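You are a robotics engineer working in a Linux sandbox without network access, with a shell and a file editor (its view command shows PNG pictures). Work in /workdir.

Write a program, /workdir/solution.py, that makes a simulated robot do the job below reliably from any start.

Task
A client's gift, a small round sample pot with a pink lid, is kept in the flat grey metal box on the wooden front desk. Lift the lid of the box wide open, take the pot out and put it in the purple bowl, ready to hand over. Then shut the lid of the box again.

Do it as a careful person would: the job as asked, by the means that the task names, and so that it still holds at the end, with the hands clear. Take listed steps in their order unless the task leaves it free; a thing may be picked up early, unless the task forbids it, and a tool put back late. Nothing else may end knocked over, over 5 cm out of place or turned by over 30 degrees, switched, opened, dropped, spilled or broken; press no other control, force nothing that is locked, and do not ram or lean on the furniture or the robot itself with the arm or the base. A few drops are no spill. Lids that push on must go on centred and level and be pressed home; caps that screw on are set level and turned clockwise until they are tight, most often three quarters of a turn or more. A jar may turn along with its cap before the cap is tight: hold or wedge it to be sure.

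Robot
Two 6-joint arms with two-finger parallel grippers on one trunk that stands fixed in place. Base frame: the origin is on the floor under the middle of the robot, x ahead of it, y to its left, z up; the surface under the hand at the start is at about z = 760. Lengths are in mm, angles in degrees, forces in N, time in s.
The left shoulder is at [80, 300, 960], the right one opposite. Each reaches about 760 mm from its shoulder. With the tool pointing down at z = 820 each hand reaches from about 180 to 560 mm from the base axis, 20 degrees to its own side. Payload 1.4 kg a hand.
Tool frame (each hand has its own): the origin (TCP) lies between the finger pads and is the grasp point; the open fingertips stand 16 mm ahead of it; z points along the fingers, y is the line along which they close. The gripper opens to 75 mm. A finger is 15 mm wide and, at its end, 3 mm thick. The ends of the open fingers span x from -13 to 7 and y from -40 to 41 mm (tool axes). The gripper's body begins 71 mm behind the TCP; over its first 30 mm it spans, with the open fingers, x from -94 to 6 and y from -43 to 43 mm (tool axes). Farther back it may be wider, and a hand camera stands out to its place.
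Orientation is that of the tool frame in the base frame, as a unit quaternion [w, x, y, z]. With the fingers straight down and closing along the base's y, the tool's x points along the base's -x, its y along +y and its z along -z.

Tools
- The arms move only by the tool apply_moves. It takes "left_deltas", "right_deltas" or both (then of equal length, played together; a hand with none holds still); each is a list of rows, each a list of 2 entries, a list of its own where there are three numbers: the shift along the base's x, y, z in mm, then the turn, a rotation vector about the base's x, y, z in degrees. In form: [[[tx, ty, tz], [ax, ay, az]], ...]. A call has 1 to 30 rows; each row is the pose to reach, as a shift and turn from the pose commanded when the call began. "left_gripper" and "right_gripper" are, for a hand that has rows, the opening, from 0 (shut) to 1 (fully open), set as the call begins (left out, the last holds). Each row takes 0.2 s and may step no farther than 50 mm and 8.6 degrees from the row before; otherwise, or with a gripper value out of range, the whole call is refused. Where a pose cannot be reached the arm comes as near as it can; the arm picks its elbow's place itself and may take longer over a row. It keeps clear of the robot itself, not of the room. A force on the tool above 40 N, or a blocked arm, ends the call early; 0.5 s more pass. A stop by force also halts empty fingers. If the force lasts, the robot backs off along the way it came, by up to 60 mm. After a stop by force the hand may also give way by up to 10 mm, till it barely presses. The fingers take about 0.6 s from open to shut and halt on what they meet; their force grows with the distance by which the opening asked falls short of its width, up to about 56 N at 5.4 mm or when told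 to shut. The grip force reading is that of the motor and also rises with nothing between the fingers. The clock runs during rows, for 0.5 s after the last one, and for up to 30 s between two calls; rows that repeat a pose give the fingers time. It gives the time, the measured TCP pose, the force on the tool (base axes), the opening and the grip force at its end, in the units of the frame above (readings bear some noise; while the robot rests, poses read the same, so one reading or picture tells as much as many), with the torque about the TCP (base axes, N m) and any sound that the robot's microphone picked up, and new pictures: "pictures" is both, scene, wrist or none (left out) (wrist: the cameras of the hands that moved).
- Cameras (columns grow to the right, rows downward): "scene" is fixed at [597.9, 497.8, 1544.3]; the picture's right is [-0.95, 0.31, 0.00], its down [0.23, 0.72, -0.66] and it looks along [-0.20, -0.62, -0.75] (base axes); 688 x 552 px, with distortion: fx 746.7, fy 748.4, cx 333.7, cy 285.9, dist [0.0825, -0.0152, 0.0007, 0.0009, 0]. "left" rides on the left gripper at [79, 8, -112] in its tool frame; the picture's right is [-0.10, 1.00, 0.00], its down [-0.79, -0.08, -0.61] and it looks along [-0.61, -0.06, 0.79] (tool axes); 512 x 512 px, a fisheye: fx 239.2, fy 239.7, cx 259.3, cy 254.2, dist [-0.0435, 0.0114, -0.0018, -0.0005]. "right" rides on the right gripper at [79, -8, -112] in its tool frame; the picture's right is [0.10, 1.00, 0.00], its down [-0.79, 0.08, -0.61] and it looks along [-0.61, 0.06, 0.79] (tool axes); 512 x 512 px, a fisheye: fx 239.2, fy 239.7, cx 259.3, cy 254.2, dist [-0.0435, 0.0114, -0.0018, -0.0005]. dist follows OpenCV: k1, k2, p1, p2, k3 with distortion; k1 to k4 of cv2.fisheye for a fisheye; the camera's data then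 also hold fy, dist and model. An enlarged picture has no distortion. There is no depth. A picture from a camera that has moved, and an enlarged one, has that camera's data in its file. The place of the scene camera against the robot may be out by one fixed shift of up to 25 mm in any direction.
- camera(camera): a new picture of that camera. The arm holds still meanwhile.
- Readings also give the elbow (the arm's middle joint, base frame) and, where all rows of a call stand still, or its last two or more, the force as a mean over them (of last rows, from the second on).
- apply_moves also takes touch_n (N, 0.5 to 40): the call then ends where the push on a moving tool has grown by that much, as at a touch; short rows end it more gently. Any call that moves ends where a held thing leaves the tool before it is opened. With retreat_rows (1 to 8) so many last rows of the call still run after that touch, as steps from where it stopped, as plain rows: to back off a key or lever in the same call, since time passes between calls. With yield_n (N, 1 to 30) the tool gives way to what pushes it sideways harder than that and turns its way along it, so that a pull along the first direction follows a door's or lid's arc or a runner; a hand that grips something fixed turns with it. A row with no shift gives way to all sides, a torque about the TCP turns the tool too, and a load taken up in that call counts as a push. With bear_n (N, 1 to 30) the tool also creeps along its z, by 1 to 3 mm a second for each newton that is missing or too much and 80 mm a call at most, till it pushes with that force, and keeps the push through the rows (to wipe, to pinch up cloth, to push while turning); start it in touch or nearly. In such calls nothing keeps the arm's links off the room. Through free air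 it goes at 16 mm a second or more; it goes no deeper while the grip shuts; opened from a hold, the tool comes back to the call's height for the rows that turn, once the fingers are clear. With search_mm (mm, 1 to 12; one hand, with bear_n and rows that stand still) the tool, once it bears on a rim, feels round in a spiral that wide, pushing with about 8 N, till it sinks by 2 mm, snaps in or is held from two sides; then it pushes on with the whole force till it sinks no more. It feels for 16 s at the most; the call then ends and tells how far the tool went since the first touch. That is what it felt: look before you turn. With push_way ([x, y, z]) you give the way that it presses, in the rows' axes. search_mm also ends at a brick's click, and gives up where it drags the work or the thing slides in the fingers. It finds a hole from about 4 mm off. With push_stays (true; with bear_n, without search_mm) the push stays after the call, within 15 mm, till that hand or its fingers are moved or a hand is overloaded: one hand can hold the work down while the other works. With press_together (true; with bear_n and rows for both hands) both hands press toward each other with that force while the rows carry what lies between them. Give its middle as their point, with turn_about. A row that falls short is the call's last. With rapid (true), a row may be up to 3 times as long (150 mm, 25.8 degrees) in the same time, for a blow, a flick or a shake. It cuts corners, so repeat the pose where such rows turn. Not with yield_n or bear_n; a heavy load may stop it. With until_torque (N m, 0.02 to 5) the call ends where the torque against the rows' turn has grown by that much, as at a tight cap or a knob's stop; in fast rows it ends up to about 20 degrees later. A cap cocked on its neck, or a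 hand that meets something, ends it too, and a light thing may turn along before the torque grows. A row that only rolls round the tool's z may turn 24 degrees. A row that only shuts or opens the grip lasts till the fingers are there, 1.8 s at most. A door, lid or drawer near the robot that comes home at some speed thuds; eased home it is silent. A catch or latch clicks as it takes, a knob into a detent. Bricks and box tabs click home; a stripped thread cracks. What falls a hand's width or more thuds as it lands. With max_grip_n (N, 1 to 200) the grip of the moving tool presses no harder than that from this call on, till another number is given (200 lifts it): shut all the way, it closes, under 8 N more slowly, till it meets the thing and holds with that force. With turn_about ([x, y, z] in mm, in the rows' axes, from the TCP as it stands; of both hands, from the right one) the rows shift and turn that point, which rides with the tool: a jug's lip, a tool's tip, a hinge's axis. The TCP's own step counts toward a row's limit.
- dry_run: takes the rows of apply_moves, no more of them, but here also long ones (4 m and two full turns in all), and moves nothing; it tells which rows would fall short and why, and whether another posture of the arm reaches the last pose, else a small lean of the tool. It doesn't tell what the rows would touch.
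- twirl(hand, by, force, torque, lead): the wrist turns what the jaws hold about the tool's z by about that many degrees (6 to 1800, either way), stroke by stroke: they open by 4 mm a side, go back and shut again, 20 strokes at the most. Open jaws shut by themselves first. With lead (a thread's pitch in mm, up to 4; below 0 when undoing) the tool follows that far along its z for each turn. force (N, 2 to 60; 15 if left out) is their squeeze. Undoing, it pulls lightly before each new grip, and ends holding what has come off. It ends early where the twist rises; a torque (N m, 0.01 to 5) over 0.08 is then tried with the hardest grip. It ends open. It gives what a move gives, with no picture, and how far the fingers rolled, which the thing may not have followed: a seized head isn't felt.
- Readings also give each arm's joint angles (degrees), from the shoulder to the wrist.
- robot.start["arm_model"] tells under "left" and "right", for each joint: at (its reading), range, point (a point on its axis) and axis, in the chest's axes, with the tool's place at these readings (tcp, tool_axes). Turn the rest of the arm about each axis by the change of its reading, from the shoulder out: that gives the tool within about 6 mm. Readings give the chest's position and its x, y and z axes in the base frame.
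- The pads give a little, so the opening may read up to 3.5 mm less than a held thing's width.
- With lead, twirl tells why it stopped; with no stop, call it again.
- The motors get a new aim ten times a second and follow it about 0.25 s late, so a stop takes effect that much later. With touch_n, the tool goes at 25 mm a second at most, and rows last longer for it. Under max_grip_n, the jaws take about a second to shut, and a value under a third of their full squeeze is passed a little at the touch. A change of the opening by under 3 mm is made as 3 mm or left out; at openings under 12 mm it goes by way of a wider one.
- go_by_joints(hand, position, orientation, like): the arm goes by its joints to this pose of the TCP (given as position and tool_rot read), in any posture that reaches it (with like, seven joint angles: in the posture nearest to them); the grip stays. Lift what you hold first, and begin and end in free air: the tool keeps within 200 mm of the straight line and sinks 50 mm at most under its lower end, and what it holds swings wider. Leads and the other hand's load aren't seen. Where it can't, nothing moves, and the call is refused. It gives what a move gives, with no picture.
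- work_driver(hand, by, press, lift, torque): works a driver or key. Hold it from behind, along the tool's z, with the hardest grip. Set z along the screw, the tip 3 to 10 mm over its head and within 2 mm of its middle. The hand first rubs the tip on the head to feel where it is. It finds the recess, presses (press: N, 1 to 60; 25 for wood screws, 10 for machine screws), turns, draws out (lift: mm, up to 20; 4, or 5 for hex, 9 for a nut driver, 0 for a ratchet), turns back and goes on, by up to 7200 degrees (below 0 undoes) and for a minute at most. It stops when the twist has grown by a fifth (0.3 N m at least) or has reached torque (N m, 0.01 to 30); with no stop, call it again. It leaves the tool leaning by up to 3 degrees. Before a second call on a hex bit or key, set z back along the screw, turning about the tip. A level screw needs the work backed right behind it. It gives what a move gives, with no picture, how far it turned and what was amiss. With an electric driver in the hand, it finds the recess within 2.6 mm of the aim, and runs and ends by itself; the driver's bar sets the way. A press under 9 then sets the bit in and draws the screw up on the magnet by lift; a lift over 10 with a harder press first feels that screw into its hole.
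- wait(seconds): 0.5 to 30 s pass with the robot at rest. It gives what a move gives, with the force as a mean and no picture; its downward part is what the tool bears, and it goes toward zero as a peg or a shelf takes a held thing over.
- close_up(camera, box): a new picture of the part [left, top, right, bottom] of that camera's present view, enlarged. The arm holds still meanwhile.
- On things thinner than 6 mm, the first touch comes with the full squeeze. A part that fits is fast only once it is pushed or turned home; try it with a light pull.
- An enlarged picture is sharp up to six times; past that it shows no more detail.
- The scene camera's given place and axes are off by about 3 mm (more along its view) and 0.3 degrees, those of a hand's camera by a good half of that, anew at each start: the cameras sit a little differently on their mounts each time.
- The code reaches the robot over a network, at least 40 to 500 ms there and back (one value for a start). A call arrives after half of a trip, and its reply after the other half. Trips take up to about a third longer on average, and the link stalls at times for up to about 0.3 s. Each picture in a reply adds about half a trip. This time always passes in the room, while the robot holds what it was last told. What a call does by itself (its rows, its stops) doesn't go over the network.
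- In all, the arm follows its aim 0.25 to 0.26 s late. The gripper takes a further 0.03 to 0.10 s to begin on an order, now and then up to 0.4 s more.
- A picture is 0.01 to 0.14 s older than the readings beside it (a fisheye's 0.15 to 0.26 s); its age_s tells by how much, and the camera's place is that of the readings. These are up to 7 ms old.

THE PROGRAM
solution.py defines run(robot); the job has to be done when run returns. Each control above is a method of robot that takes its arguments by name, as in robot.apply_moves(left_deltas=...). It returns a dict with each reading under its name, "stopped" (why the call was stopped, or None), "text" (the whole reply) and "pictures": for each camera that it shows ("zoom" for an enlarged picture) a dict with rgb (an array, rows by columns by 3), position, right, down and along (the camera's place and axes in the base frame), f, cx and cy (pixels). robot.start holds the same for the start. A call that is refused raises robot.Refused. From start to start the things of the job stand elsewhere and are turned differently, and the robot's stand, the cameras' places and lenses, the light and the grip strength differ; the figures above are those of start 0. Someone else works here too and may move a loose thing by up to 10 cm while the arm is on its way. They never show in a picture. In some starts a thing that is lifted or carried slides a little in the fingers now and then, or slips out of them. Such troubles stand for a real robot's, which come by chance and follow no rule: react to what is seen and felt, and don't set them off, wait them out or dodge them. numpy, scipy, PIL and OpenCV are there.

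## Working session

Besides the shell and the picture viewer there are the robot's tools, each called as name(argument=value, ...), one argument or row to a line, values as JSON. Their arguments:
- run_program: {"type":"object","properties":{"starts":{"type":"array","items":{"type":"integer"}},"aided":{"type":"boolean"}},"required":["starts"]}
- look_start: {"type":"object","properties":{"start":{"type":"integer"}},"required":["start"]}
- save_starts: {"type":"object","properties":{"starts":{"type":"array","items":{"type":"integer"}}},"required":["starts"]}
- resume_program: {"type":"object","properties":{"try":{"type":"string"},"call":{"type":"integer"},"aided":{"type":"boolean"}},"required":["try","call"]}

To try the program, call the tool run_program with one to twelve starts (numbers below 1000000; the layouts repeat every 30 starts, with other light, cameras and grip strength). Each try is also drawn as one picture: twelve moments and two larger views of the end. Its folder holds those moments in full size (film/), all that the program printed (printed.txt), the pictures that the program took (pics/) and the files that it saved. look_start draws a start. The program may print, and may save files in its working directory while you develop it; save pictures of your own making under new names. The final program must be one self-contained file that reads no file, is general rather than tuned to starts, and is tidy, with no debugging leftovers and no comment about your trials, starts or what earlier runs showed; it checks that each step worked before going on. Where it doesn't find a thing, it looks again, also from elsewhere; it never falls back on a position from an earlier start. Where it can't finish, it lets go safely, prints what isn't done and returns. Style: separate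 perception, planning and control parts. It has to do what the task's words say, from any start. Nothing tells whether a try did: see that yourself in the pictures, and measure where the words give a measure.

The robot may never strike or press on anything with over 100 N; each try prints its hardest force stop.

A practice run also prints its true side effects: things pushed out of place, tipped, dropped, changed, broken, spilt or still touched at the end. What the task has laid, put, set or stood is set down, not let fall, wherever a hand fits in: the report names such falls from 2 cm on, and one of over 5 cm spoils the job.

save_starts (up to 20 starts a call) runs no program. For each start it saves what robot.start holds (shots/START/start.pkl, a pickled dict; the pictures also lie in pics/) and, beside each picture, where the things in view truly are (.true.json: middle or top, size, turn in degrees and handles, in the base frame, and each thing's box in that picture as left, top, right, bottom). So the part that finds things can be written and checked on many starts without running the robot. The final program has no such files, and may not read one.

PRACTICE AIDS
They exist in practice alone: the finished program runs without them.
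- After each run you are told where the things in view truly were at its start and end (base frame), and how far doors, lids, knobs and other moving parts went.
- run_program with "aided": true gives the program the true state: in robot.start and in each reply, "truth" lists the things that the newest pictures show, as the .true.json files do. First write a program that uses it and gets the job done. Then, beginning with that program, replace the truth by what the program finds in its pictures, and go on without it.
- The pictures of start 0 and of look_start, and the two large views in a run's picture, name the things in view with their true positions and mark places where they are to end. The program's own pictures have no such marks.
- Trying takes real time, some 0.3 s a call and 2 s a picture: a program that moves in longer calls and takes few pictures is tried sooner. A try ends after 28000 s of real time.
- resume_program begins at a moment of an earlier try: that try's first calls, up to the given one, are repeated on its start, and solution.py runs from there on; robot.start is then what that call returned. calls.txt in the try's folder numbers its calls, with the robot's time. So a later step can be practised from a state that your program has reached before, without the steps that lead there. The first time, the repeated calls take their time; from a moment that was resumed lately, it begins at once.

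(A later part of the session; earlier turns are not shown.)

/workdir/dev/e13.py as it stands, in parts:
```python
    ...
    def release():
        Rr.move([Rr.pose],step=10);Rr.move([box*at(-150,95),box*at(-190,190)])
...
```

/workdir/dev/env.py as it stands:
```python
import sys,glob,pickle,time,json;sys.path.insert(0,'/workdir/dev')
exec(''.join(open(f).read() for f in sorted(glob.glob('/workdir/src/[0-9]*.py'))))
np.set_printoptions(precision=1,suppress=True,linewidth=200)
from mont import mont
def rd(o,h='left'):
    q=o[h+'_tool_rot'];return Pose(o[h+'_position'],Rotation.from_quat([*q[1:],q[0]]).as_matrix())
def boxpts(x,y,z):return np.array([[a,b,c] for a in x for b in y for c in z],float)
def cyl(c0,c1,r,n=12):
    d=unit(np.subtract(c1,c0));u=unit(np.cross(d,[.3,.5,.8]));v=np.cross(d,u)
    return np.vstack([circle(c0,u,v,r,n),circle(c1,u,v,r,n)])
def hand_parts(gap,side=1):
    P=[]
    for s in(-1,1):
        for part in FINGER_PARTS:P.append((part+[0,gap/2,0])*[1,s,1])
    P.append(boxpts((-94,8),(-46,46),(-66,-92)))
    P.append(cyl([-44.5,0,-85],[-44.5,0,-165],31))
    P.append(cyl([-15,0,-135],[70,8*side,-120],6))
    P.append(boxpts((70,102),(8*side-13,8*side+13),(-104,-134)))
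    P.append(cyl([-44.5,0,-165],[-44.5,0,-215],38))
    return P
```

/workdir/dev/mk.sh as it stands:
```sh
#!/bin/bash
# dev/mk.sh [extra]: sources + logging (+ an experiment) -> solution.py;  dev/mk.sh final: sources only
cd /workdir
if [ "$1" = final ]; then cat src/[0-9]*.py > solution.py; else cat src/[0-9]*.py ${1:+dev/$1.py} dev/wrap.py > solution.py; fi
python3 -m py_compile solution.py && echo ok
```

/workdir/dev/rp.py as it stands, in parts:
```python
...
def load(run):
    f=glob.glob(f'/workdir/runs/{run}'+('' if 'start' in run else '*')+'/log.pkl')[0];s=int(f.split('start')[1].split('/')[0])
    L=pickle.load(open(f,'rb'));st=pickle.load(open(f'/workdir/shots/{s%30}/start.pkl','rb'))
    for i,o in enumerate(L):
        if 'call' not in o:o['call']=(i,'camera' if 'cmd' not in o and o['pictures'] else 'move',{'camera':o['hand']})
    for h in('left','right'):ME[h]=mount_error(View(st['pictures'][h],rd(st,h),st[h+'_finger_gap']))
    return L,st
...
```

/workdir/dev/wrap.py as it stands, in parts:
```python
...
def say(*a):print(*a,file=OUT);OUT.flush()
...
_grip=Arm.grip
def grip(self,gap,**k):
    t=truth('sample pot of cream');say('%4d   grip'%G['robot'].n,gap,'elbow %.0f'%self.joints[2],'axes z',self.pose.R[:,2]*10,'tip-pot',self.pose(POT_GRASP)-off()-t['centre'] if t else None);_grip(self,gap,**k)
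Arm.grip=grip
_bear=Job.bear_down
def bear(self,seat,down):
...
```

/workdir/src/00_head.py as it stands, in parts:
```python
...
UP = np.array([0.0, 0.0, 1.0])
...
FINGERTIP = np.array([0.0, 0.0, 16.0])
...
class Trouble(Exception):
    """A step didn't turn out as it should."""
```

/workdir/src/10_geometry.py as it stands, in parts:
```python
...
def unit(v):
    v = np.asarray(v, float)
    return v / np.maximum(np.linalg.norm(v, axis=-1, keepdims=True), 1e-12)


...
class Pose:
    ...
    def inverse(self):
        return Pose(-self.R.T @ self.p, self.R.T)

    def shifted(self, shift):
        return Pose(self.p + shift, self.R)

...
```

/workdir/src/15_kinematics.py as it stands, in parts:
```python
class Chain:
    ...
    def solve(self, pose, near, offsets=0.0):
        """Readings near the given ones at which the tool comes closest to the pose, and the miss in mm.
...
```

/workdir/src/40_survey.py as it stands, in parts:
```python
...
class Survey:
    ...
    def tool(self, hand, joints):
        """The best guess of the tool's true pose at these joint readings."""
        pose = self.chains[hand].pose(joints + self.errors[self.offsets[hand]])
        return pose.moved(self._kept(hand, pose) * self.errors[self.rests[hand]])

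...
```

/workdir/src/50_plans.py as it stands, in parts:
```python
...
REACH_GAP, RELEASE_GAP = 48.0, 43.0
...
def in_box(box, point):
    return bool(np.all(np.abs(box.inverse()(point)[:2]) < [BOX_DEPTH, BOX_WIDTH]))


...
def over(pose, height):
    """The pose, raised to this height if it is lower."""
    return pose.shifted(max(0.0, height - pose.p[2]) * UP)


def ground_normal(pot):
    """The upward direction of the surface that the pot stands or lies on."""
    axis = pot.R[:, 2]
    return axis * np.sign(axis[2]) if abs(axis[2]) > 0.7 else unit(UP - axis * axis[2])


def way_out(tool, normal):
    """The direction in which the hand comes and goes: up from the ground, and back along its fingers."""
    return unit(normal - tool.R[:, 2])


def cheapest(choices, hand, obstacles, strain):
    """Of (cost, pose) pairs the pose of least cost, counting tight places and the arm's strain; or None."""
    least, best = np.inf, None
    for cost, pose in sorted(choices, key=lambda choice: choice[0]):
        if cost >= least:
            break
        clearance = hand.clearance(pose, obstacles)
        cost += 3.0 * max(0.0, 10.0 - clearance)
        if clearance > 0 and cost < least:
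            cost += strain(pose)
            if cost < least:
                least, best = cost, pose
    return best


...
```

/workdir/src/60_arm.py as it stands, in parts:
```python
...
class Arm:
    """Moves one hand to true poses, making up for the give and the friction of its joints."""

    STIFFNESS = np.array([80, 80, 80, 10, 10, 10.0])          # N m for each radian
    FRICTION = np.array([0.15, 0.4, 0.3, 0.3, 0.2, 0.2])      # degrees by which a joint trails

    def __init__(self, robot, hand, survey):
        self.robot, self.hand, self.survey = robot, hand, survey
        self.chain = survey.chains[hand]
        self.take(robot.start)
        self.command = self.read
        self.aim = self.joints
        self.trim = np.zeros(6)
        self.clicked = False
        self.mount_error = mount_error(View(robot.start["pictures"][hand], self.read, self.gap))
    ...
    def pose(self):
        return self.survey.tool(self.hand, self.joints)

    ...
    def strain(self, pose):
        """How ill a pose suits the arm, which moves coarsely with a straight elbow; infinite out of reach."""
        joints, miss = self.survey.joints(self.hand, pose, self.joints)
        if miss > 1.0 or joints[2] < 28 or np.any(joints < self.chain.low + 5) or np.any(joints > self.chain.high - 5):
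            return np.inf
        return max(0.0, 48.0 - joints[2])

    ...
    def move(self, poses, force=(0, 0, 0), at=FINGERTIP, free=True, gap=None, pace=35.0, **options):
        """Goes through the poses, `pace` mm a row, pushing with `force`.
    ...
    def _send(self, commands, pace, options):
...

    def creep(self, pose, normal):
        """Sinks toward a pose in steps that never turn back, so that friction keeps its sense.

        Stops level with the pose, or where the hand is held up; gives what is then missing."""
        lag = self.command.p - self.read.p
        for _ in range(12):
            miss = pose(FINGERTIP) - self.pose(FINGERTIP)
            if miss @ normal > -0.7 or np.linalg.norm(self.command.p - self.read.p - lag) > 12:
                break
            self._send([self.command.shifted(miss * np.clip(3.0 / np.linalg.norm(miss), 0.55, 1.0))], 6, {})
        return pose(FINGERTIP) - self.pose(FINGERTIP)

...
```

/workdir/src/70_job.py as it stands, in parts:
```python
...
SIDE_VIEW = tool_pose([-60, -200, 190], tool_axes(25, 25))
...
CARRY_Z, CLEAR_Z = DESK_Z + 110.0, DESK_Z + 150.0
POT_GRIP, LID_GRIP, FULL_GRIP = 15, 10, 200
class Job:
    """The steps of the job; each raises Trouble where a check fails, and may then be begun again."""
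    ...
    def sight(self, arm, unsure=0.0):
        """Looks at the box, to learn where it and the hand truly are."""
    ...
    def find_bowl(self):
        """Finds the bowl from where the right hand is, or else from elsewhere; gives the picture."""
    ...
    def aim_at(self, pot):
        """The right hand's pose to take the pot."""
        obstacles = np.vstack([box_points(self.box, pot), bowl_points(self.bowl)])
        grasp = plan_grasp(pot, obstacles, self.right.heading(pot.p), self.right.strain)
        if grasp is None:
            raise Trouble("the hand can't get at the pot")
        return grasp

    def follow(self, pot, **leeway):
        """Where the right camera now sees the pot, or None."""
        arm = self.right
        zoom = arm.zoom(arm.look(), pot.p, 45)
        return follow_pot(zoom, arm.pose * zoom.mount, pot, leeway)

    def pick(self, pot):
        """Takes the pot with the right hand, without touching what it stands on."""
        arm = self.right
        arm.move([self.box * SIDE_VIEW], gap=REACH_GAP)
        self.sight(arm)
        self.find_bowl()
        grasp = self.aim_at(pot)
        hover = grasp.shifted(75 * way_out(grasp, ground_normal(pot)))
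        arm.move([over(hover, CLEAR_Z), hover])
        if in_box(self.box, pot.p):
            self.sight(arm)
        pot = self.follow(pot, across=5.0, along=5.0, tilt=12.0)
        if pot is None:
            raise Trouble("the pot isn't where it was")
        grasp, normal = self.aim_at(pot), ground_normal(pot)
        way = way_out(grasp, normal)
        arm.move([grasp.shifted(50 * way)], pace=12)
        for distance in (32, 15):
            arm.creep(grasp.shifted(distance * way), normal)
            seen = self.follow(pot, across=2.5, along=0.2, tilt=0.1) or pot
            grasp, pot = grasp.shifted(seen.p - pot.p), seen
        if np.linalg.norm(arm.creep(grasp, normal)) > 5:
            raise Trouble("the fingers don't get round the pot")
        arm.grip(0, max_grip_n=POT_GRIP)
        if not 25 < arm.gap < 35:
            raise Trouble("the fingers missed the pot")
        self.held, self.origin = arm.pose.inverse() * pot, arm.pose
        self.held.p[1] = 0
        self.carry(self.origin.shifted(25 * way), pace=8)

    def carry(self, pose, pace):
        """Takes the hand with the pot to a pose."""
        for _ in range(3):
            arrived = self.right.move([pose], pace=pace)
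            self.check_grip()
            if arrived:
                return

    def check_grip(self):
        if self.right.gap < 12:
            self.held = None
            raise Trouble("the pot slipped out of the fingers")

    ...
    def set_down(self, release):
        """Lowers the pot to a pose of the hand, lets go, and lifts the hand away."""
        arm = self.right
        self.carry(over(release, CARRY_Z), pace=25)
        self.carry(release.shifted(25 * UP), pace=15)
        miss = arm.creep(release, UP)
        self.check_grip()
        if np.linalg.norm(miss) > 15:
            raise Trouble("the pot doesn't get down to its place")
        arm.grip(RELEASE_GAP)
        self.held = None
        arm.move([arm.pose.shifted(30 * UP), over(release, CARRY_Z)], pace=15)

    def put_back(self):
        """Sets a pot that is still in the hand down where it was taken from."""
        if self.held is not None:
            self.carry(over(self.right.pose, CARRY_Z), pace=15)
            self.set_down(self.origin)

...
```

run_program(
  starts=[8,10,11,13,16,19],
  aided=true,
)

```text
start 8: the program ran to its end; ended at 259 s after 190 calls; force stops 0; side effects: none; picture: runs/029_start8/film.png
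truly, at the start (base frame, mm): cash box lid middle [478.0, 171.0, 836.0], turned to -0.0 degrees (shut 0.0, open 105.0); mask bowl middle [380.0, -139.0, 788.0], turned -57.0 degrees; gift card middle [370.0, -260.0, 760.0], turned -100.0 degrees; tube of hand cream middle [470.0, 400.0, 825.0], turned -100.0 degrees; body tape measure middle [366.0, 400.0, 768.0], turned -180.0 degrees; cash box middle [480.0, 171.0, 786.0], turned -90.0 degrees; receipt printer feed button middle [599.0, -275.0, 891.0], slid to -0.0 (shut 0.0, open 2.0); card reader middle [484.0, 138.0, 804.0], turned 180.0 degrees; aroma diffuser power switch middle [575.0, -496.0, 786.0], turned to -7.0 degrees (shut -7.0, open 7.0); front desk right top drawer middle [440.0, -400.0, 621.0], slid to 0.0 (shut 0.0, open 343.0); receipt printer middle [670.0, -230.0, 824.0], turned -90.0 degrees; receipt printer paper lid middle [695.0, -230.0, 879.0], turned to -0.0 degrees (shut 0.0, open 95.0); aroma diffuser lid middle [653.0, -470.0, 879.0], turned to -0.0 degrees (shut 0.0, open 100.0); aroma diffuser middle [646.0, -470.0, 815.0], turned -90.0 degrees; dust cloth middle [412.0, 598.0, 763.0], its own corners [[322.0, 710.0, 763.0], [299.0, 514.0, 764.0], [496.0, 490.0, 764.0], [519.0, 686.0, 764.0]], 100% lying open; tissue box middle [720.0, 370.0, 796.0], turned -88.0 degrees
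truly, at the end (base frame, mm): cash box lid middle [478.0, 173.0, 836.0], turned to -0.0 degrees (shut 0.0, open 105.0); sample pot of cream middle [379.0, -142.0, 773.0], turned 160.0 degrees; mask bowl middle [380.0, -139.0, 788.0], turned -57.0 degrees; tube of hand cream middle [470.0, 400.0, 825.0], turned -100.0 degrees; body tape measure middle [366.0, 400.0, 768.0], turned -180.0 degrees; receipt printer feed button middle [599.0, -275.0, 891.0], slid to -0.0 (shut 0.0, open 2.0); gift card middle [370.0, -260.0, 760.0], turned -100.0 degrees; cash box middle [480.0, 173.0, 786.0], turned -91.0 degrees; receipt printer paper lid middle [695.0, -230.0, 879.0], turned to -0.0 degrees (shut 0.0, open 95.0); aroma diffuser lid middle [653.0, -470.0, 879.0], turned to -0.0 degrees (shut 0.0, open 100.0); receipt printer middle [670.0, -230.0, 824.0], turned -90.0 degrees; tube of foot balm middle [683.0, -289.0, 1225.0], turned -85.0 degrees; aroma diffuser power switch middle [575.0, -496.0, 786.0], turned to -7.0 degrees (shut -7.0, open 7.0); dust cloth middle [412.0, 598.0, 763.0], its own corners [[322.0, 710.0, 763.0], [299.0, 514.0, 764.0], [496.0, 490.0, 764.0], [519.0, 686.0, 764.0]], 100% lying open; tube of foot balm middle [682.0, -357.0, 1225.0], turned -94.0 degrees; jar of sugar scrub middle [698.0, 317.0, 1185.0], turned -74.0 degrees
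truly, parts that move: cash box lid turns from 0 (shut) to 105 (open) degrees: -0 at the start, -0 to 105 on the way, -0 at the end; receipt printer feed button slides from 0 (shut) to 2 (open) mm: -0 at the start, -0 to -0 on the way, -0 at the end; aroma diffuser power switch turns from -7 (shut) to 7 (open) degrees: -7 at the start, -7 to -7 on the way, -7 at the end; front desk right top drawer slides from 0 (shut) to 343 (open) mm: 0 at the start, 0 to 0 on the way, 0 at the end; receipt printer paper lid turns from 0 (shut) to 95 (open) degrees: -0 at the start, -0 to -0 on the way, -0 at the end; aroma diffuser lid turns from 0 (shut) to 100 (open) degrees: -0 at the start, -0 to -0 on the way, -0 at the end; front desk left top drawer slides from 0 (shut) to 343 (open) mm: 0 at the start, 0 to 0 on the way, 0 at the end; card reader five key slides from 0 (shut) to 2 (open) mm: -0 at the start, -0 to -0 on the way, -0 at the end

start 10: the program ran to its end; ended at 279 s after 215 calls; force stops 0; side effects: none; picture: runs/029_start10/film.png
truly, at the start (base frame, mm): cash box lid middle [578.0, 71.0, 836.0], turned to -0.0 degrees (shut 0.0, open 105.0); mask bowl middle [556.0, -183.0, 788.0], turned 68.0 degrees; body tape measure middle [466.0, 300.0, 768.0], turned -180.0 degrees; gift card middle [470.0, -360.0, 760.0], turned -100.0 degrees; tube of hand cream middle [570.0, 300.0, 825.0], turned -100.0 degrees; dust cloth middle [512.0, 498.0, 763.0], its own corners [[422.0, 610.0, 763.0], [399.0, 414.0, 764.0], [596.0, 390.0, 764.0], [619.0, 586.0, 764.0]], 100% lying open; receipt printer feed button middle [699.0, -375.0, 891.0], slid to -0.0 (shut 0.0, open 2.0); cash box middle [580.0, 71.0, 786.0], turned -90.0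 degrees; front desk left top drawer middle [540.0, 440.0, 621.0], slid to 0.0 (shut 0.0, open 343.0); card reader middle [584.0, 38.0, 804.0], turned 180.0 degrees; front desk right top drawer middle [540.0, -500.0, 621.0], slid to 0.0 (shut 0.0, open 343.0); receipt printer middle [770.0, -330.0, 824.0], turned -90.0 degrees; receipt printer paper lid middle [795.0, -330.0, 879.0], turned to -0.0 degrees (shut 0.0, open 95.0); aroma diffuser power switch middle [675.0, -596.0, 786.0], turned to -7.0 degrees (shut -7.0, open 7.0); tissue box middle [820.0, 270.0, 796.0], turned -88.0 degrees; aroma diffuser lid middle [753.0, -570.0, 879.0], turned to -0.0 degrees (shut 0.0, open 100.0)
truly, at the end (base frame, mm): cash box lid middle [578.0, 72.0, 836.0], turned to -0.0 degrees (shut 0.0, open 105.0); sample pot of cream middle [551.0, -184.0, 773.0], turned 157.0 degrees; mask bowl middle [556.0, -183.0, 788.0], turned 68.0 degrees; body tape measure middle [466.0, 300.0, 768.0], turned -180.0 degrees; gift card middle [470.0, -360.0, 760.0], turned -100.0 degrees; tube of hand cream middle [570.0, 300.0, 825.0], turned -100.0 degrees; dust cloth middle [512.0, 498.0, 763.0], its own corners [[422.0, 610.0, 763.0], [399.0, 414.0, 764.0], [596.0, 390.0, 764.0], [619.0, 586.0, 764.0]], 100% lying open; receipt printer feed button middle [699.0, -375.0, 891.0], slid to -0.0 (shut 0.0, open 2.0); cash box middle [580.0, 72.0, 786.0], turned -90.0 degrees; receipt printer middle [770.0, -330.0, 824.0], turned -90.0 degrees; receipt printer paper lid middle [795.0, -330.0, 879.0], turned to -0.0 degrees (shut 0.0, open 95.0); front desk left top drawer middle [540.0, 440.0, 621.0], slid to 0.0 (shut 0.0, open 343.0)
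truly, parts that move: cash box lid turns from 0 (shut) to 105 (open) degrees: -0 at the start, -0 to 105 on the way, -0 at the end; receipt printer feed button slides from 0 (shut) to 2 (open) mm: -0 at the start, -0 to -0 on the way, -0 at the end; front desk left top drawer slides from 0 (shut) to 343 (open) mm: 0 at the start, 0 to 0 on the way, 0 at the end; front desk right top drawer slides from 0 (shut) to 343 (open) mm: 0 at the start, 0 to 0 on the way, 0 at the end; receipt printer paper lid turns from 0 (shut) to 95 (open) degrees: -0 at the start, -0 to -0 on the way, -0 at the end; aroma diffuser power switch turns from -7 (shut) to 7 (open) degrees: -7 at the start, -7 to -7 on the way, -7 at the end; aroma diffuser lid turns from 0 (shut) to 100 (open) degrees: -0 at the start, -0 to -0 on the way, -0 at the end; card reader five key slides from 0 (shut) to 2 (open) mm: -0 at the start, -0 to -0 on the way, -0 at the end

start 11: the program ran to its end; ended at 365 s after 276 calls; force stops 0; side effects: card reader key five was pressed out of turn; picture: runs/029_start11/film.png
truly, at the start (base frame, mm): cash box lid middle [578.0, 121.0, 836.0], turned to -0.0 degrees (shut 0.0, open 105.0); mask bowl middle [542.0, -210.0, 788.0], turned 1.0 degrees; gift card middle [470.0, -310.0, 760.0], turned -100.0 degrees; body tape measure middle [466.0, 350.0, 768.0], turned -180.0 degrees; tube of hand cream middle [570.0, 350.0, 825.0], turned -100.0 degrees; cash box middle [580.0, 121.0, 786.0], turned -90.0 degrees; dust cloth middle [512.0, 548.0, 763.0], its own corners [[422.0, 660.0, 763.0], [399.0, 464.0, 764.0], [596.0, 440.0, 764.0], [619.0, 636.0, 764.0]], 100% lying open; receipt printer feed button middle [699.0,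 -325.0, 891.0], slid to -0.0 (shut 0.0, open 2.0); card reader middle [584.0, 88.0, 804.0], turned 180.0 degrees; front desk right top drawer middle [540.0, -450.0, 621.0], slid to 0.0 (shut 0.0, open 343.0); front desk left top drawer middle [540.0, 490.0, 621.0], slid to 0.0 (shut 0.0, open 343.0); receipt printer middle [770.0, -280.0, 824.0], turned -90.0 degrees; aroma diffuser power switch middle [675.0, -546.0, 786.0], turned to -7.0 degrees (shut -7.0, open 7.0); receipt printer paper lid middle [795.0, -280.0, 879.0], turned to -0.0 degrees (shut 0.0, open 95.0); aroma diffuser lid middle [753.0, -520.0, 879.0], turned to -0.0 degrees (shut 0.0, open 100.0); aroma diffuser middle [746.0, -520.0, 815.0], turned -90.0 degrees
truly, at the end (base frame, mm): cash box lid middle [578.0, 122.0, 836.0], turned to -0.0 degrees (shut 0.0, open 105.0); sample pot of cream middle [537.0, -210.0, 773.0], turned 144.0 degrees; mask bowl middle [542.0, -210.0, 788.0], turned 1.0 degrees; body tape measure middle [466.0, 350.0, 768.0], turned -180.0 degrees; gift card middle [470.0, -310.0, 760.0], turned -100.0 degrees; tube of hand cream middle [570.0, 350.0, 825.0], turned -100.0 degrees; dust cloth middle [512.0, 548.0, 763.0], its own corners [[422.0, 660.0, 763.0], [399.0, 464.0, 764.0], [596.0, 440.0, 764.0], [619.0, 636.0, 764.0]], 100% lying open; cash box middle [581.0, 122.0, 786.0], turned -90.0 degrees; receipt printer middle [770.0, -280.0, 824.0], turned -90.0 degrees; receipt printer paper lid middle [795.0, -280.0, 879.0], turned to -0.0 degrees (shut 0.0, open 95.0); front desk left top drawer middle [540.0, 490.0, 621.0], slid to 0.0 (shut 0.0, open 343.0); front desk right top drawer middle [540.0, -450.0, 621.0], slid to 0.0 (shut 0.0, open 343.0); aroma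 diffuser power switch middle [675.0, -546.0, 786.0], turned to -7.0 degrees (shut -7.0, open 7.0)
truly, parts that move: cash box lid turns from 0 (shut) to 105 (open) degrees: -0 at the start, -0 to 105 on the way, -0 at the end; receipt printer feed button slides from 0 (shut) to 2 (open) mm: -0 at the start, -0 to -0 on the way, -0 at the end; front desk right top drawer slides from 0 (shut) to 343 (open) mm: 0 at the start, 0 to 0 on the way, 0 at the end; front desk left top drawer slides from 0 (shut) to 343 (open) mm: 0 at the start, 0 to 0 on the way, 0 at the end; aroma diffuser power switch turns from -7 (shut) to 7 (open) degrees: -7 at the start, -7 to -7 on the way, -7 at the end; receipt printer paper lid turns from 0 (shut) to 95 (open) degrees: -0 at the start, -0 to -0 on the way, -0 at the end; aroma diffuser lid turns from 0 (shut) to 100 (open) degrees: -0 at the start, -0 to -0 on the way, -0 at the end; card reader enter key slides from 0 (shut) to 2 (open) mm: -0 at the start, -0 to -0 on the way, -0 at the end
Trouble: the fingers don't get round the pot
Trouble: the fingers don't get round the pot

start 13: the program ran to its end; ended at 315 s after 199 calls; force stops 0; side effects: none; picture: runs/029_start13/film.png
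truly, at the start (base frame, mm): cash box lid middle [478.0, 171.0, 836.0], turned to -0.0 degrees (shut 0.0, open 105.0); mask bowl middle [382.0, -56.0, 788.0], turned -114.0 degrees; gift card middle [370.0, -260.0, 760.0], turned -100.0 degrees; tube of hand cream middle [470.0, 400.0, 825.0], turned -100.0 degrees; body tape measure middle [366.0, 400.0, 768.0], turned -180.0 degrees; cash box middle [480.0, 171.0, 786.0], turned -90.0 degrees; receipt printer feed button middle [599.0, -275.0, 891.0], slid to -0.0 (shut 0.0, open 2.0); card reader middle [484.0, 138.0, 804.0], turned 180.0 degrees; aroma diffuser power switch middle [575.0, -496.0, 786.0], turned to -7.0 degrees (shut -7.0, open 7.0); receipt printer middle [670.0, -230.0, 824.0], turned -90.0 degrees; aroma diffuser lid middle [653.0, -470.0, 879.0], turned to -0.0 degrees (shut 0.0, open 100.0); receipt printer paper lid middle [695.0, -230.0, 879.0], turned to -0.0 degrees (shut 0.0, open 95.0); aroma diffuser middle [646.0, -470.0, 815.0], turned -90.0 degrees; dust cloth middle [412.0, 598.0, 763.0], its own corners [[322.0, 710.0, 763.0], [299.0, 514.0, 764.0], [496.0, 490.0, 764.0], [519.0, 686.0, 764.0]], 100% lying open; tissue box middle [720.0, 370.0, 796.0], turned -88.0 degrees
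truly, at the end (base frame, mm): cash box lid middle [477.0, 177.0, 836.0], turned to -0.0 degrees (shut 0.0, open 105.0); sample pot of cream middle [380.0, -60.0, 773.0], turned 173.0 degrees; mask bowl middle [382.0, -56.0, 788.0], turned -114.0 degrees; tube of hand cream middle [470.0, 400.0, 825.0], turned -100.0 degrees; body tape measure middle [366.0, 400.0, 768.0], turned -180.0 degrees; gift card middle [370.0, -260.0, 760.0], turned -100.0 degrees; cash box middle [479.0, 177.0, 786.0], turned -92.0 degrees; card reader middle [482.0, 145.0, 799.0], turned 177.0 degrees; receipt printer paper lid middle [695.0, -230.0, 879.0], turned to -0.0 degrees (shut 0.0, open 95.0); aroma diffuser lid middle [653.0, -470.0, 879.0], turned to -0.0 degrees (shut 0.0, open 100.0); receipt printer middle [670.0, -230.0, 824.0], turned -90.0 degrees; tube of foot balm middle [683.0, -289.0, 1225.0], turned -85.0 degrees; aroma diffuser power switch middle [575.0, -496.0, 786.0], turned to -7.0 degrees (shut -7.0, open 7.0); jar of sugar scrub middle [698.0, 317.0, 1185.0], turned -74.0 degrees; tube of foot balm middle [682.0, -357.0, 1225.0], turned -94.0 degrees; dust cloth middle [412.0, 598.0, 763.0], its own corners [[322.0, 710.0, 763.0], [299.0, 514.0, 764.0], [496.0, 490.0, 764.0], [519.0, 686.0, 764.0]], 100% lying open
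truly, parts that move: cash box lid turns from 0 (shut) to 105 (open) degrees: -0 at the start, -0 to 105 on the way, -0 at the end; receipt printer feed button slides from 0 (shut) to 2 (open) mm: -0 at the start, -0 to -0 on the way, -0 at the end; aroma diffuser power switch turns from -7 (shut) to 7 (open) degrees: -7 at the start, -7 to -7 on the way, -7 at the end; aroma diffuser lid turns from 0 (shut) to 100 (open) degrees: -0 at the start, -0 to -0 on the way, -0 at the end; receipt printer paper lid turns from 0 (shut) to 95 (open) degrees: -0 at the start, -0 to -0 on the way, -0 at the end; front desk right second drawer slides from 0 (shut) to 343 (open) mm: 0 at the start, 0 to 0 on the way, 0 at the end; front desk right top drawer slides from 0 (shut) to 343 (open) mm: 0 at the start, 0 to 0 on the way, 0 at the end; front desk left top drawer slides from 0 (shut) to 343 (open) mm: 0 at the start, 0 to 0 on the way, 0 at the end

start 16: the program ran to its end; ended at 232 s after 185 calls; force stops 0; side effects: none; picture: runs/029_start16/film.png
truly, at the start (base frame, mm): cash box lid middle [478.0, 121.0, 836.0], turned to -0.0 degrees (shut 0.0, open 105.0); mask bowl middle [482.0, -84.0, 788.0], turned -82.0 degrees; tube of hand cream middle [470.0, 350.0, 825.0], turned -100.0 degrees; gift card middle [370.0, -310.0, 760.0], turned -100.0 degrees; body tape measure middle [366.0, 350.0, 768.0], turned -180.0 degrees; receipt printer feed button middle [599.0, -325.0, 891.0], slid to -0.0 (shut 0.0, open 2.0); cash box middle [480.0, 121.0, 786.0], turned -90.0 degrees; card reader middle [484.0, 88.0, 804.0], turned 180.0 degrees; dust cloth middle [412.0, 548.0, 763.0], its own corners [[322.0, 660.0, 763.0], [299.0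, 464.0, 764.0], [496.0, 440.0, 764.0], [519.0, 636.0, 764.0]], 100% lying open; receipt printer middle [670.0, -280.0, 824.0], turned -90.0 degrees; receipt printer paper lid middle [695.0, -280.0, 879.0], turned to -0.0 degrees (shut 0.0, open 95.0); aroma diffuser power switch middle [575.0, -546.0, 786.0], turned to -7.0 degrees (shut -7.0, open 7.0); aroma diffuser lid middle [653.0, -520.0, 879.0], turned to -0.0 degrees (shut 0.0, open 100.0); tissue box middle [720.0, 320.0, 796.0], turned -88.0 degrees; aroma diffuser middle [646.0, -520.0, 815.0], turned -90.0 degrees; jar of sugar scrub middle [697.0, 186.0, 1185.0], turned -78.0 degrees
truly, at the end (base frame, mm): cash box lid middle [478.0, 122.0, 836.0], turned to -0.0 degrees (shut 0.0, open 105.0); sample pot of cream middle [480.0, -85.0, 773.0], turned 167.0 degrees; mask bowl middle [482.0, -84.0, 788.0], turned -82.0 degrees; tube of hand cream middle [470.0, 350.0, 825.0], turned -100.0 degrees; body tape measure middle [366.0, 350.0, 768.0], turned -180.0 degrees; receipt printer feed button middle [599.0, -325.0, 891.0], slid to -0.0 (shut 0.0, open 2.0); gift card middle [370.0, -310.0, 760.0], turned -100.0 degrees; dust cloth middle [412.0, 548.0, 763.0], its own corners [[322.0, 660.0, 763.0], [299.0, 464.0, 764.0], [496.0, 440.0, 764.0], [519.0, 636.0, 764.0]], 100% lying open; cash box middle [480.0, 122.0, 786.0], turned -90.0 degrees; receipt printer paper lid middle [695.0, -280.0, 879.0], turned to -0.0 degrees (shut 0.0, open 95.0); receipt printer middle [670.0, -280.0, 824.0], turned -90.0 degrees; jar of night cream middle [696.0, 348.0, 1185.0], turned -75.0 degrees; tube of foot balm middle [683.0, -339.0, 1225.0], turned -85.0 degrees; jar of sugar scrub middle [698.0, 267.0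, 1185.0], turned -74.0 degrees; aroma diffuser lid middle [653.0, -520.0, 879.0], turned to -0.0 degrees (shut 0.0, open 100.0); tube of sun cream middle [682.0, -206.0, 1225.0], turned -92.0 degrees
truly, parts that move: cash box lid turns from 0 (shut) to 105 (open) degrees: -0 at the start, -0 to 105 on the way, -0 at the end; receipt printer feed button slides from 0 (shut) to 2 (open) mm: -0 at the start, -0 to -0 on the way, -0 at the end; receipt printer paper lid turns from 0 (shut) to 95 (open) degrees: -0 at the start, -0 to -0 on the way, -0 at the end; aroma diffuser power switch turns from -7 (shut) to 7 (open) degrees: -7 at the start, -7 to -7 on the way, -7 at the end; aroma diffuser lid turns from 0 (shut) to 100 (open) degrees: -0 at the start, -0 to -0 on the way, -0 at the end; front desk right top drawer slides from 0 (shut) to 343 (open) mm: 0 at the start, 0 to 0 on the way, 0 at the end; front desk left top drawer slides from 0 (shut) to 343 (open) mm: 0 at the start, 0 to 0 on the way, 0 at the end; card reader five key slides from 0 (shut) to 2 (open) mm: -0 at the start, -0 to -0 on the way, -0 at the end

start 19: the program ran to its end; ended at 270 s after 193 calls; force stops 0; side effects: none; picture: runs/029_start19/film.png
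truly, at the start (base frame, mm): cash box lid middle [528.0, 171.0, 836.0], turned to -0.0 degrees (shut 0.0, open 105.0); mask bowl middle [478.0, -142.0, 788.0], turned -119.0 degrees; gift card middle [420.0, -260.0, 760.0], turned -100.0 degrees; body tape measure middle [416.0, 400.0, 768.0], turned -180.0 degrees; tube of hand cream middle [520.0, 400.0, 825.0], turned -100.0 degrees; cash box middle [530.0, 171.0, 786.0], turned -90.0 degrees; card reader middle [534.0, 138.0, 804.0], turned 180.0 degrees; receipt printer feed button middle [649.0, -275.0, 891.0], slid to -0.0 (shut 0.0, open 2.0); aroma diffuser power switch middle [625.0, -496.0, 786.0], turned to -7.0 degrees (shut -7.0, open 7.0); dust cloth middle [462.0, 598.0, 763.0], its own corners [[372.0, 710.0, 763.0], [349.0, 514.0, 764.0], [546.0, 490.0, 764.0], [569.0, 686.0, 764.0]], 100% lying open; receipt printer middle [720.0, -230.0, 824.0], turned -90.0 degrees; aroma diffuser lid middle [703.0, -470.0, 879.0], turned to -0.0 degrees (shut 0.0, open 100.0); aroma diffuser middle [696.0, -470.0, 815.0], turned -90.0 degrees; receipt printer paper lid middle [745.0, -230.0, 879.0], turned to -0.0 degrees (shut 0.0, open 95.0); front desk left top drawer middle [490.0, 540.0, 621.0], slid to 0.0 (shut 0.0, open 343.0); tissue box middle [770.0, 370.0, 796.0], turned -88.0 degrees
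truly, at the end (base frame, mm): cash box lid middle [529.0, 174.0, 836.0], turned to -0.0 degrees (shut 0.0, open 105.0); sample pot of cream middle [476.0, -143.0, 773.0], turned 161.0 degrees; mask bowl middle [478.0, -142.0, 788.0], turned -119.0 degrees; body tape measure middle [416.0, 400.0, 768.0], turned -180.0 degrees; tube of hand cream middle [520.0, 400.0, 825.0], turned -100.0 degrees; gift card middle [420.0, -260.0, 760.0], turned -100.0 degrees; receipt printer feed button middle [649.0, -275.0, 891.0], slid to -0.0 (shut 0.0, open 2.0); cash box middle [531.0, 174.0, 786.0], turned -90.0 degrees; card reader middle [534.0, 142.0, 799.0], turned 179.0 degrees; dust cloth middle [462.0, 598.0, 763.0], its own corners [[372.0, 710.0, 763.0], [349.0, 514.0, 764.0], [546.0, 490.0, 764.0], [569.0, 686.0, 764.0]], 100% lying open; aroma diffuser power switch middle [625.0, -496.0, 786.0], turned to -7.0 degrees (shut -7.0, open 7.0); receipt printer paper lid middle [745.0, -230.0, 879.0], turned to -0.0 degrees (shut 0.0, open 95.0); aroma diffuser lid middle [703.0, -470.0, 879.0], turned to -0.0 degrees (shut 0.0, open 100.0); receipt printer middle [720.0, -230.0, 824.0], turned -90.0 degrees; tube of foot balm middle [733.0, -289.0, 1225.0], turned -85.0 degrees; tube of foot balm middle [732.0, -357.0, 1225.0], turned -94.0 degrees
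truly, parts that move: cash box lid turns from 0 (shut) to 105 (open) degrees: -0 at the start, -0 to 105 on the way, -0 at the end; receipt printer feed button slides from 0 (shut) to 2 (open) mm: -0 at the start, -0 to -0 on the way, -0 at the end; aroma diffuser power switch turns from -7 (shut) to 7 (open) degrees: -7 at the start, -7 to -7 on the way, -7 at the end; aroma diffuser lid turns from 0 (shut) to 100 (open) degrees: -0 at the start, -0 to -0 on the way, -0 at the end; receipt printer paper lid turns from 0 (shut) to 95 (open) degrees: -0 at the start, -0 to -0 on the way, -0 at the end; front desk left top drawer slides from 0 (shut) to 343 (open) mm: 0 at the start, 0 to 0 on the way, 0 at the end; front desk right top drawer slides from 0 (shut) to 343 (open) mm: 0 at the start, 0 to 0 on the way, 0 at the end; front desk right second drawer slides from 0 (shut) to 343 (open) mm: 0 at the start, 0 to 0 on the way, 0 at the end
```

```bash
cd /workdir && grep -h "grip 0\|follow_pot\|fit_pot\|FAILED\|HEARD" runs/029_start11/dev.txt | cut -c1-150; echo; grep "grip 0" runs/029*/dev.txt | cut -c1-120; cat dev/tr.py
```

```text
  92   fit_pot [3.7 1.  4.3] [-3.9  0.2  9.2] share 0.92 cpu 0.3
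 104   follow_pot [ 0.9 -0.7  0.5] [-1.5  1.9  9.7] share 0.76 cpu 0.5
 112   follow_pot [ 2.7 -2.3  0.6] [-1.5  1.9  9.7] share 0.78 cpu 0.4
 120   follow_pot [ 2.4 -2.2  0.1] [-1.5  1.9  9.7] share 0.78 cpu 0.4
 121 pick FAILED Trouble("the fingers don't get round the pot") t=155 lid 105.0 piv [667.0, 122.0, 814.0] off [-8.5 -1.1  0.3] pot [561.0, 144.0, 804.
 135   fit_pot [2.1 1.3 2.4] [-3.8 -0.1  9.3] share 0.91 cpu 0.3
 147   follow_pot [ 0.8 -0.8  0.4] [-1.5  2.   9.7] share 0.81 cpu 0.4
 156   follow_pot [ 2.2 -1.8  0.8] [-1.5  2.   9.7] share 0.79 cpu 0.4
 163   follow_pot [ 2.3 -2.1  0.4] [-1.5  2.   9.7] share 0.74 cpu 0.4
 167 pick FAILED Trouble("the fingers don't get round the pot") t=215 lid 105.0 piv [667.0, 122.0, 814.0] off [-9.2 -1.1  0.3] pot [561.0, 144.0, 804.
   HEARD 169 click
 181   fit_pot [2.3 1.4 1.9] [-3.9 -0.   9.2] share 0.93 cpu 0.3
 193   follow_pot [ 1.6 -0.8 -0.4] [-1.1  2.4  9.6] share 0.81 cpu 0.5
 201   follow_pot [ 3.3 -2.4 -0.6] [-1.1  2.4  9.6] share 0.81 cpu 0.5
 208   follow_pot [ 3.3 -2.3 -0.5] [-1.1  2.4  9.6] share 0.84 cpu 0.4
 212   grip 0 elbow 45 axes z [ 5.8  4.3 -7. ] tip-pot [ 1.8 -1.6  6.1]
 231   fit_pot [ 5.1  0.4 -3.4] [-0.  -0.1 10. ] share 0.99 cpu 0.5
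   HEARD 259 click

runs/029_start10/dev.txt: 142   grip 0 elbow 56 axes z [ 6.1  2.9 -7.4] tip-pot [0.7 2.1 8.3]
runs/029_start11/dev.txt: 212   grip 0 elbow 45 axes z [ 5.8  4.3 -7. ] tip-pot [ 1.8 -1.6  6.1]
runs/029_start13/dev.txt: 135   grip 0 elbow 54 axes z [ 5.6  4.2 -7.1] tip-pot [3.2 2.1 7.8]
runs/029_start16/dev.txt: 122   grip 0 elbow 50 axes z [ 4.7  2.5 -8.5] tip-pot [1.3 1.9 9. ]
runs/029_start19/dev.txt: 125   grip 0 elbow 54 axes z [ 6.2  4.7 -6.2] tip-pot [1.8 0.8 8.1]
runs/029_start8/dev.txt: 123   grip 0 elbow 56 axes z [ 4.9  4.5 -7.4] tip-pot [-1.6 -3.   7.6]
# trace: python3 dev/tr.py RUN hand first last
from rp import *
L,st=load(sys.argv[1]);h=sys.argv[2];pt=eval(sys.argv[5]) if len(sys.argv)>5 else FINGERTIP
for i,o in enumerate(L[:-1]+[L[-1]]):
    n=o['call'][0]
    if not int(sys.argv[3])<=n<=int(sys.argv[4]) or o['call'][1] in('camera','close_up','wait'):continue
    c=Chain(st,h);e=L[min(i+1,len(L)-1)]['est'];B=Pose(*e['box']);P=B.inverse()*Pose(*e[h]);t=T(o,'cash box lid')
    print(n,o['tag'][:10],'t%.1f'%o['clock'],P(pt),'gap',o[h+'_finger_gap'],'F',o[h+'_wrist_force'],'lid',t and t['now'],t and t['pivot'],(o['stopped'] or '')[:18],o.get('heard',''))
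```

```bash
cd /workdir/dev && python3 tr.py 029_start11 right 104 124 | cut -c1-110; python3 tr.py 029_start11 right 148 172| cut -c1-130; python3 - <<'E'
from rp import *
L,st=load('029_start11')
for o in L:
    if o['call'][0] in list(range(116,124))+list(range(162,172)) and o['call'][1]=='apply_moves':print(o['call'],o['right_joint angles'],o['right_position'])
E
sed -n '166,171p' ../runs/029_start11/calls.txt | cut -c1-500
```

```text
105 pick t142.3 [-40.7  32.8 112.6] gap 48.3 F [-10.2, -9.0, -0.5] lid 105.0 [667.0, 122.0, 814.0]  
106 pick t143.7 [-34.4  26.5  98.6] gap 48.3 F [1.0, 0.9, 3.9] lid 105.0 [667.0, 122.0, 814.0]  
107 pick t144.7 [-32.9  24.5  87.6] gap 48.3 F [-0.8, 1.9, 1.0] lid 105.0 [667.0, 122.0, 814.0]  
108 pick t145.4 [-32.9  22.5  80.3] gap 48.3 F [-0.2, -0.5, 2.3] lid 105.0 [667.0, 122.0, 814.0]  
109 pick t146.2 [-31.7  21.4  77.8] gap 48.3 F [-5.4, -4.7, 2.0] lid 105.0 [667.0, 122.0, 814.0]  
113 pick t148.9 [-29.8  19.1  63.6] gap 48.3 F [-1.9, -1.2, 0.9] lid 105.0 [667.0, 122.0, 814.0]  
114 pick t149.6 [-23.3  23.8  67.9] gap 48.3 F [-10.1, -9.3, 0.3] lid 105.0 [667.0, 122.0, 814.0]  
115 pick t150.4 [-23.4  23.7  66.6] gap 48.3 F [-3.6, -2.7, 0.4] lid 105.0 [667.0, 122.0, 814.0]  
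116 pick t151.2 [-22.   21.7  64.4] gap 48.3 F [1.6, 1.2, 0.9] lid 105.0 [667.0, 122.0, 814.0]  
117 pick t152.0 [-22.4  21.8  63.5] gap 48.3 F [0.6, 2.7, 1.8] lid 105.0 [667.0, 122.0, 814.0]  
121 pick t154.6 [-22.7  20.1  48.9] gap 48.3 F [-5.3, -4.3, 0.6] lid 105.0 [667.0, 122.0, 814.0]  
122 withdraw t156.0 [-22.7  20.1  48.9] gap 48.3 F [-5.5, -5.4, 1.0] lid 105.0 [667.0, 122.0, 814.0]  
123 withdraw t157.4 [-22.9  21.   48.5] gap 68.3 F [2.5, 3.4, -0.2] lid 105.0 [667.0, 122.0, 814.0]  
124 withdraw t159.0 [-51.8  -1.6  69. ] gap 68.3 F [-0.5, -2.2, -0.4] lid 105.0 [667.0, 122.0, 814.0]  
148 pick t200.7 [-38.8  19.7  98.6] gap 48.3 F [-10.3, -9.7, -0.5] lid 105.0 [667.0, 122.0, 814.0]  
149 pick t201.6 [-37.4  18.4  85.1] gap 48.3 F [-4.4, -3.9, 1.0] lid 105.0 [667.0, 122.0, 814.0]  
150 pick t202.4 [-32.6  21.7  80.5] gap 48.3 F [-10.4, -10.1, -0.3] lid 105.0 [667.0, 122.0, 814.0]  
151 pick t203.2 [-30.7  22.   80.8] gap 48.3 F [-6.0, -4.6, 0.1] lid 105.0 [667.0, 122.0, 814.0]  
152 pick t203.9 [-30.5  22.3  80.2] gap 48.3 F [0.8, 2.1, 1.7] lid 105.0 [667.0, 122.0, 814.0]  
153 pick t204.7 [-31.1  21.4  77.2] gap 48.3 F [0.4, 1.2, 1.8] lid 105.0 [667.0, 122.0, 814.0]  
157 pick t207.4 [-29.3  19.3  65.2] gap 48.3 F [-5.0, -4.6, 0.4] lid 105.0 [667.0, 122.0, 814.0]  
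158 pick t208.1 [-23.8  23.4  67.7] gap 48.3 F [-6.6, -6.5, -0.1] lid 105.0 [667.0, 122.0, 814.0]  
159 pick t208.9 [-23.6  23.4  67. ] gap 48.3 F [-3.0, -2.7, 0.9] lid 105.0 [667.0, 122.0, 814.0]  
160 pick t209.7 [-23.1  21.7  62.6] gap 48.3 F [-6.4, -5.1, 1.0] lid 105.0 [667.0, 122.0, 814.0]  
164 pick t212.4 [-21.7  22.2  52.4] gap 48.3 F [-6.2, -4.8, 0.7] lid 105.0 [667.0, 122.0, 814.0]  
165 pick t213.1 [-16.5  25.8  54. ] gap 48.3 F [-10.7, -9.1, 0.9] lid 105.0 [667.0, 122.0, 814.0]  
166 pick t213.9 [-15.2  25.2  51.7] gap 48.3 F [1.5, 1.7, 1.1] lid 105.0 [667.0, 122.0, 814.0]  
167 pick t214.7 [-18.8  21.6  41.2] gap 48.3 F [4.0, 5.1, 0.1] lid 105.0 [667.0, 122.0, 814.0]  
168 withdraw t216.1 [-18.8  21.6  41.2] gap 48.3 F [2.9, 3.1, 0.5] lid 105.0 [667.0, 122.0, 814.0]  
169 withdraw t217.4 [-18.4  20.3  41.1] gap 68.3 F [2.1, 3.3, -0.9] lid 105.0 [667.0, 122.0, 814.0]  click
170 withdraw t219.0 [-44.9  -0.9  64. ] gap 68.3 F [4.0, 2.9, -1.2] lid 105.0 [667.0, 122.0, 814.0]  
171 withdraw t222.8 [-195.4 -419.3  220.3] gap 68.3 F [-3.9, 1.2, -4.1] lid 105.0 [667.0, 122.0, 814.0]  
172 withdraw t224.2 [-195.4 -419.3  220.3] gap 68.3 F [-0.1, -0.1, -2.4] lid 105.0 [667.0, 122.0, 814.0]  
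(116, 'apply_moves', {}) [44.9, 60.9, 0.0, 56.9, 10.4, 96.0, -11.9] [544.0, 144.1, 845.7]
(117, 'apply_moves', {}) [44.9, 61.0, 0.0, 56.9, 10.3, 96.1, -11.9] [543.6, 144.2, 844.8]
(121, 'apply_moves', {}) [44.8, 62.6, 0.0, 56.5, 10.1, 96.0, -11.9] [543.7, 142.7, 830.3]
(122, 'apply_moves', {'left_gripper': 1.0}) [44.8, 62.6, 0.0, 56.5, 10.1, 96.0, -11.9] [543.8, 142.7, 830.4]
(123, 'apply_moves', {'right_gripper': 0.9106666666666666}) [44.9, 62.6, 0.0, 56.7, 9.7, 96.0, -11.9] [543.4, 143.6, 829.9]
(164, 'apply_moves', {}) [44.6, 65.7, 0.0, 47.8, 18.5, 95.4, -11.7] [545.4, 144.4, 834.0]
(165, 'apply_moves', {}) [44.5, 66.9, 0.0, 45.7, 18.5, 95.3, -11.8] [550.3, 147.8, 835.5]
(166, 'apply_moves', {}) [44.4, 67.2, 0.0, 45.5, 18.5, 95.2, -11.9] [551.7, 147.2, 833.3]
(167, 'apply_moves', {}) [44.4, 67.3, 0.0, 47.1, 17.7, 95.2, -11.9] [548.4, 143.9, 822.8]
(168, 'apply_moves', {'left_gripper': 1.0}) [44.4, 67.3, 0.0, 47.1, 17.7, 95.2, -11.9] [548.3, 143.8, 822.7]
(169, 'apply_moves', {'right_gripper': 0.9106666666666666}) [44.3, 67.1, 0.0, 47.6, 17.4, 95.4, -12.0] [548.8, 142.7, 822.7]
(170, 'apply_moves', {}) [44.6, 55.7, 0.0, 63.8, 13.6, 95.6, -11.8] [522.7, 121.7, 845.4]
(171, 'apply_moves', {}) [0.7, 11.0, 0.0, 86.8, 71.7, 86.1, -17.1] [383.8, -297.3, 1001.2]
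166 213.9 s apply_moves
167 214.7 s apply_moves
168 216.1 s apply_moves
169 217.4 s apply_moves
170 219.0 s apply_moves
171 222.8 s apply_moves
```

```bash
cd /workdir && python3 - <<'E'
s=open('src/60_arm.py').read()
a=s.index('    def creep');b=s.index('    def grip')
s=s[:a]+'''    def _nudge(self, step):
        """Moves the command on by a step of the joints."""
        joints, _ = self.chain.solve(self.command, self.joints)
        self._send([self.chain.pose(joints + step)], 8, {})

    def _arc(self, joints):
        """How the fingertips move for one degree of the shoulder."""
        return self.chain.pose(joints + self.SHOULDER)(FINGERTIP) - self.chain.pose(joints)(FINGERTIP)

    def above(self, pose, height):
        """The pose from which the shoulder alone, sinking by `height`, takes the hand to this one."""
        joints, _ = self.survey.joints(self.hand, pose, self.joints)
        return self.survey.tool(self.hand, joints + self.SHOULDER * height / self._arc(joints)[2])

    def line_up(self, pose):
        """Closes in on a nearby pose, till all that is missing lies along the shoulder's arc."""
        aim, _ = self.survey.joints(self.hand, pose, self.joints)
        for _ in range(7):
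            miss = pose(FINGERTIP) - self.pose(FINGERTIP)
            if np.linalg.norm(np.cross(miss, unit(self._arc(aim)))) < 1.3 and np.linalg.norm(miss) < 8:
                return
            self._nudge(aim - self.joints)

    def sink(self, pose, normal):
        """Lowers the hand by the shoulder alone, in steps that never turn back, so that it can't overshoot.

        Stops level with the pose, or where the hand is held up; gives what is then missing."""
        lag = self.command.p - self.read.p
        for _ in range(10):
            height = (self.pose(FINGERTIP) - pose(FINGERTIP)) @ normal
            if height < 0.7 or np.linalg.norm(self.command.p - self.read.p - lag) > 18:
                break
            self._nudge(-self.SHOULDER * max(0.6 * height, min(height, 3.0)) / (self._arc(self.joints) @ normal))
        return pose(FINGERTIP) - self.pose(FINGERTIP)

    def rise(self, height):
        """Lifts the hand by the shoulder alone, so that it doesn't dip first."""
        self._nudge(self.SHOULDER * (height / self._arc(self.joints)[2] - 2 * self.FRICTION))

'''+s[b:]
s=s.replace('''by which a joint trails
''','''by which a joint trails
    SHOULDER = np.array([0, 1, 0, 0, 0, 0.0])                 # the joint that lifts the whole arm
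''')
s=s.replace("return max(0.0, 48.0 - joints[2])","return max(0.0, 44.0 - joints[2])")
open('src/60_arm.py','w').write(s)

s=open('src/70_job.py').read()
a=s.index('    def pick');b=s.index('    def carry')
s=s[:a]+'''    def pick(self, pot):
        """Brings the right hand over the pot, and takes it."""
        arm = self.right
        arm.move([self.box * SIDE_VIEW], gap=REACH_GAP)
        self.sight(arm)
        self.find_bowl()
        hover = self.aim_at(pot)
        hover = hover.shifted(75 * unit(UP - 0.6 * hover.R[:, 2]))
        arm.move([over(hover, CLEAR_Z), hover])
        if in_box(self.box, pot.p):
            self.sight(arm)
        pot = self.follow(pot, across=5.0, along=5.0, tilt=12.0)
        if pot is None:
            raise Trouble("the pot isn't where it was")
        grasp = self.aim_at(pot)
        arm.move([arm.above(grasp, 40)], pace=12)
        arm.line_up(arm.above(grasp, 28))
        seen = self.follow(pot, across=2.5, along=0.2, tilt=0.1)
        if seen is None:
            raise Trouble("the pot doesn't show under the fingers")
        self.take(seen, grasp.shifted(seen.p - pot.p))

    def take(self, pot, grasp):
        """Lowers the fingers round the pot, without touching what it stands on, and lifts it."""
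        arm = self.right
        arm.line_up(arm.above(grasp, 26))
        if np.linalg.norm(arm.sink(grasp, ground_normal(pot))) < 5:
            arm.grip(0, max_grip_n=POT_GRIP)
            if 25 < arm.gap < 35:
                self.held, self.origin = arm.pose.inverse() * pot, arm.pose
                self.held.p[1] = 0
            else:
                arm.grip(REACH_GAP)
        arm.rise(35)
        if self.held is None:
            raise Trouble("the fingers missed the pot")
        self.check_grip()

'''+s[b:]
a=s.index('        self.carry(release.shifted(25 * UP), pace=15)');b=s.index('    def put_back')
s=s[:a]+'''        self.carry(arm.above(release, 35), pace=15)
        arm.line_up(arm.above(release, 25))
        miss = arm.sink(release, UP)
        self.check_grip()
        if np.linalg.norm(miss) > 15:
            arm.rise(30)
            raise Trouble("the pot doesn't get down to its place")
        arm.grip(RELEASE_GAP)
        self.held = None
        arm.rise(25)
        arm.move([over(release, CARRY_Z)], pace=15)

'''+s[b:]
open('src/70_job.py','w').write(s)
s=open('src/50_plans.py').read()
a=s.index('def way_out');b=s.index('def cheapest')
s=s[:a]+s[b:]
open('src/50_plans.py','w').write(s)
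s=open('dev/wrap.py').read()
s=s.replace("_bear=Job.bear_down","""_nud=Arm._nudge
def nud(self,step):
    a=self.joints.copy();p=self.pose(FINGERTIP);_nud(self,step);say('%4d   nudge'%G['robot'].n,np.round(step*10),np.round((self.joints-a)*10),self.pose(FINGERTIP)-p)
Arm._nudge=nud
_bear=Job.bear_down""")
open('dev/wrap.py','w').write(s)
E
dev/mk.sh; grep -n "pot_in_box" runs/029_start11/dev.txt | head -1 | cut -c1-80
```

```text
ok
27:  93 pot_in_box t=117 lid 105.0 piv [667.0, 122.0, 814.0] off [-9.1 -2.   0.3
```

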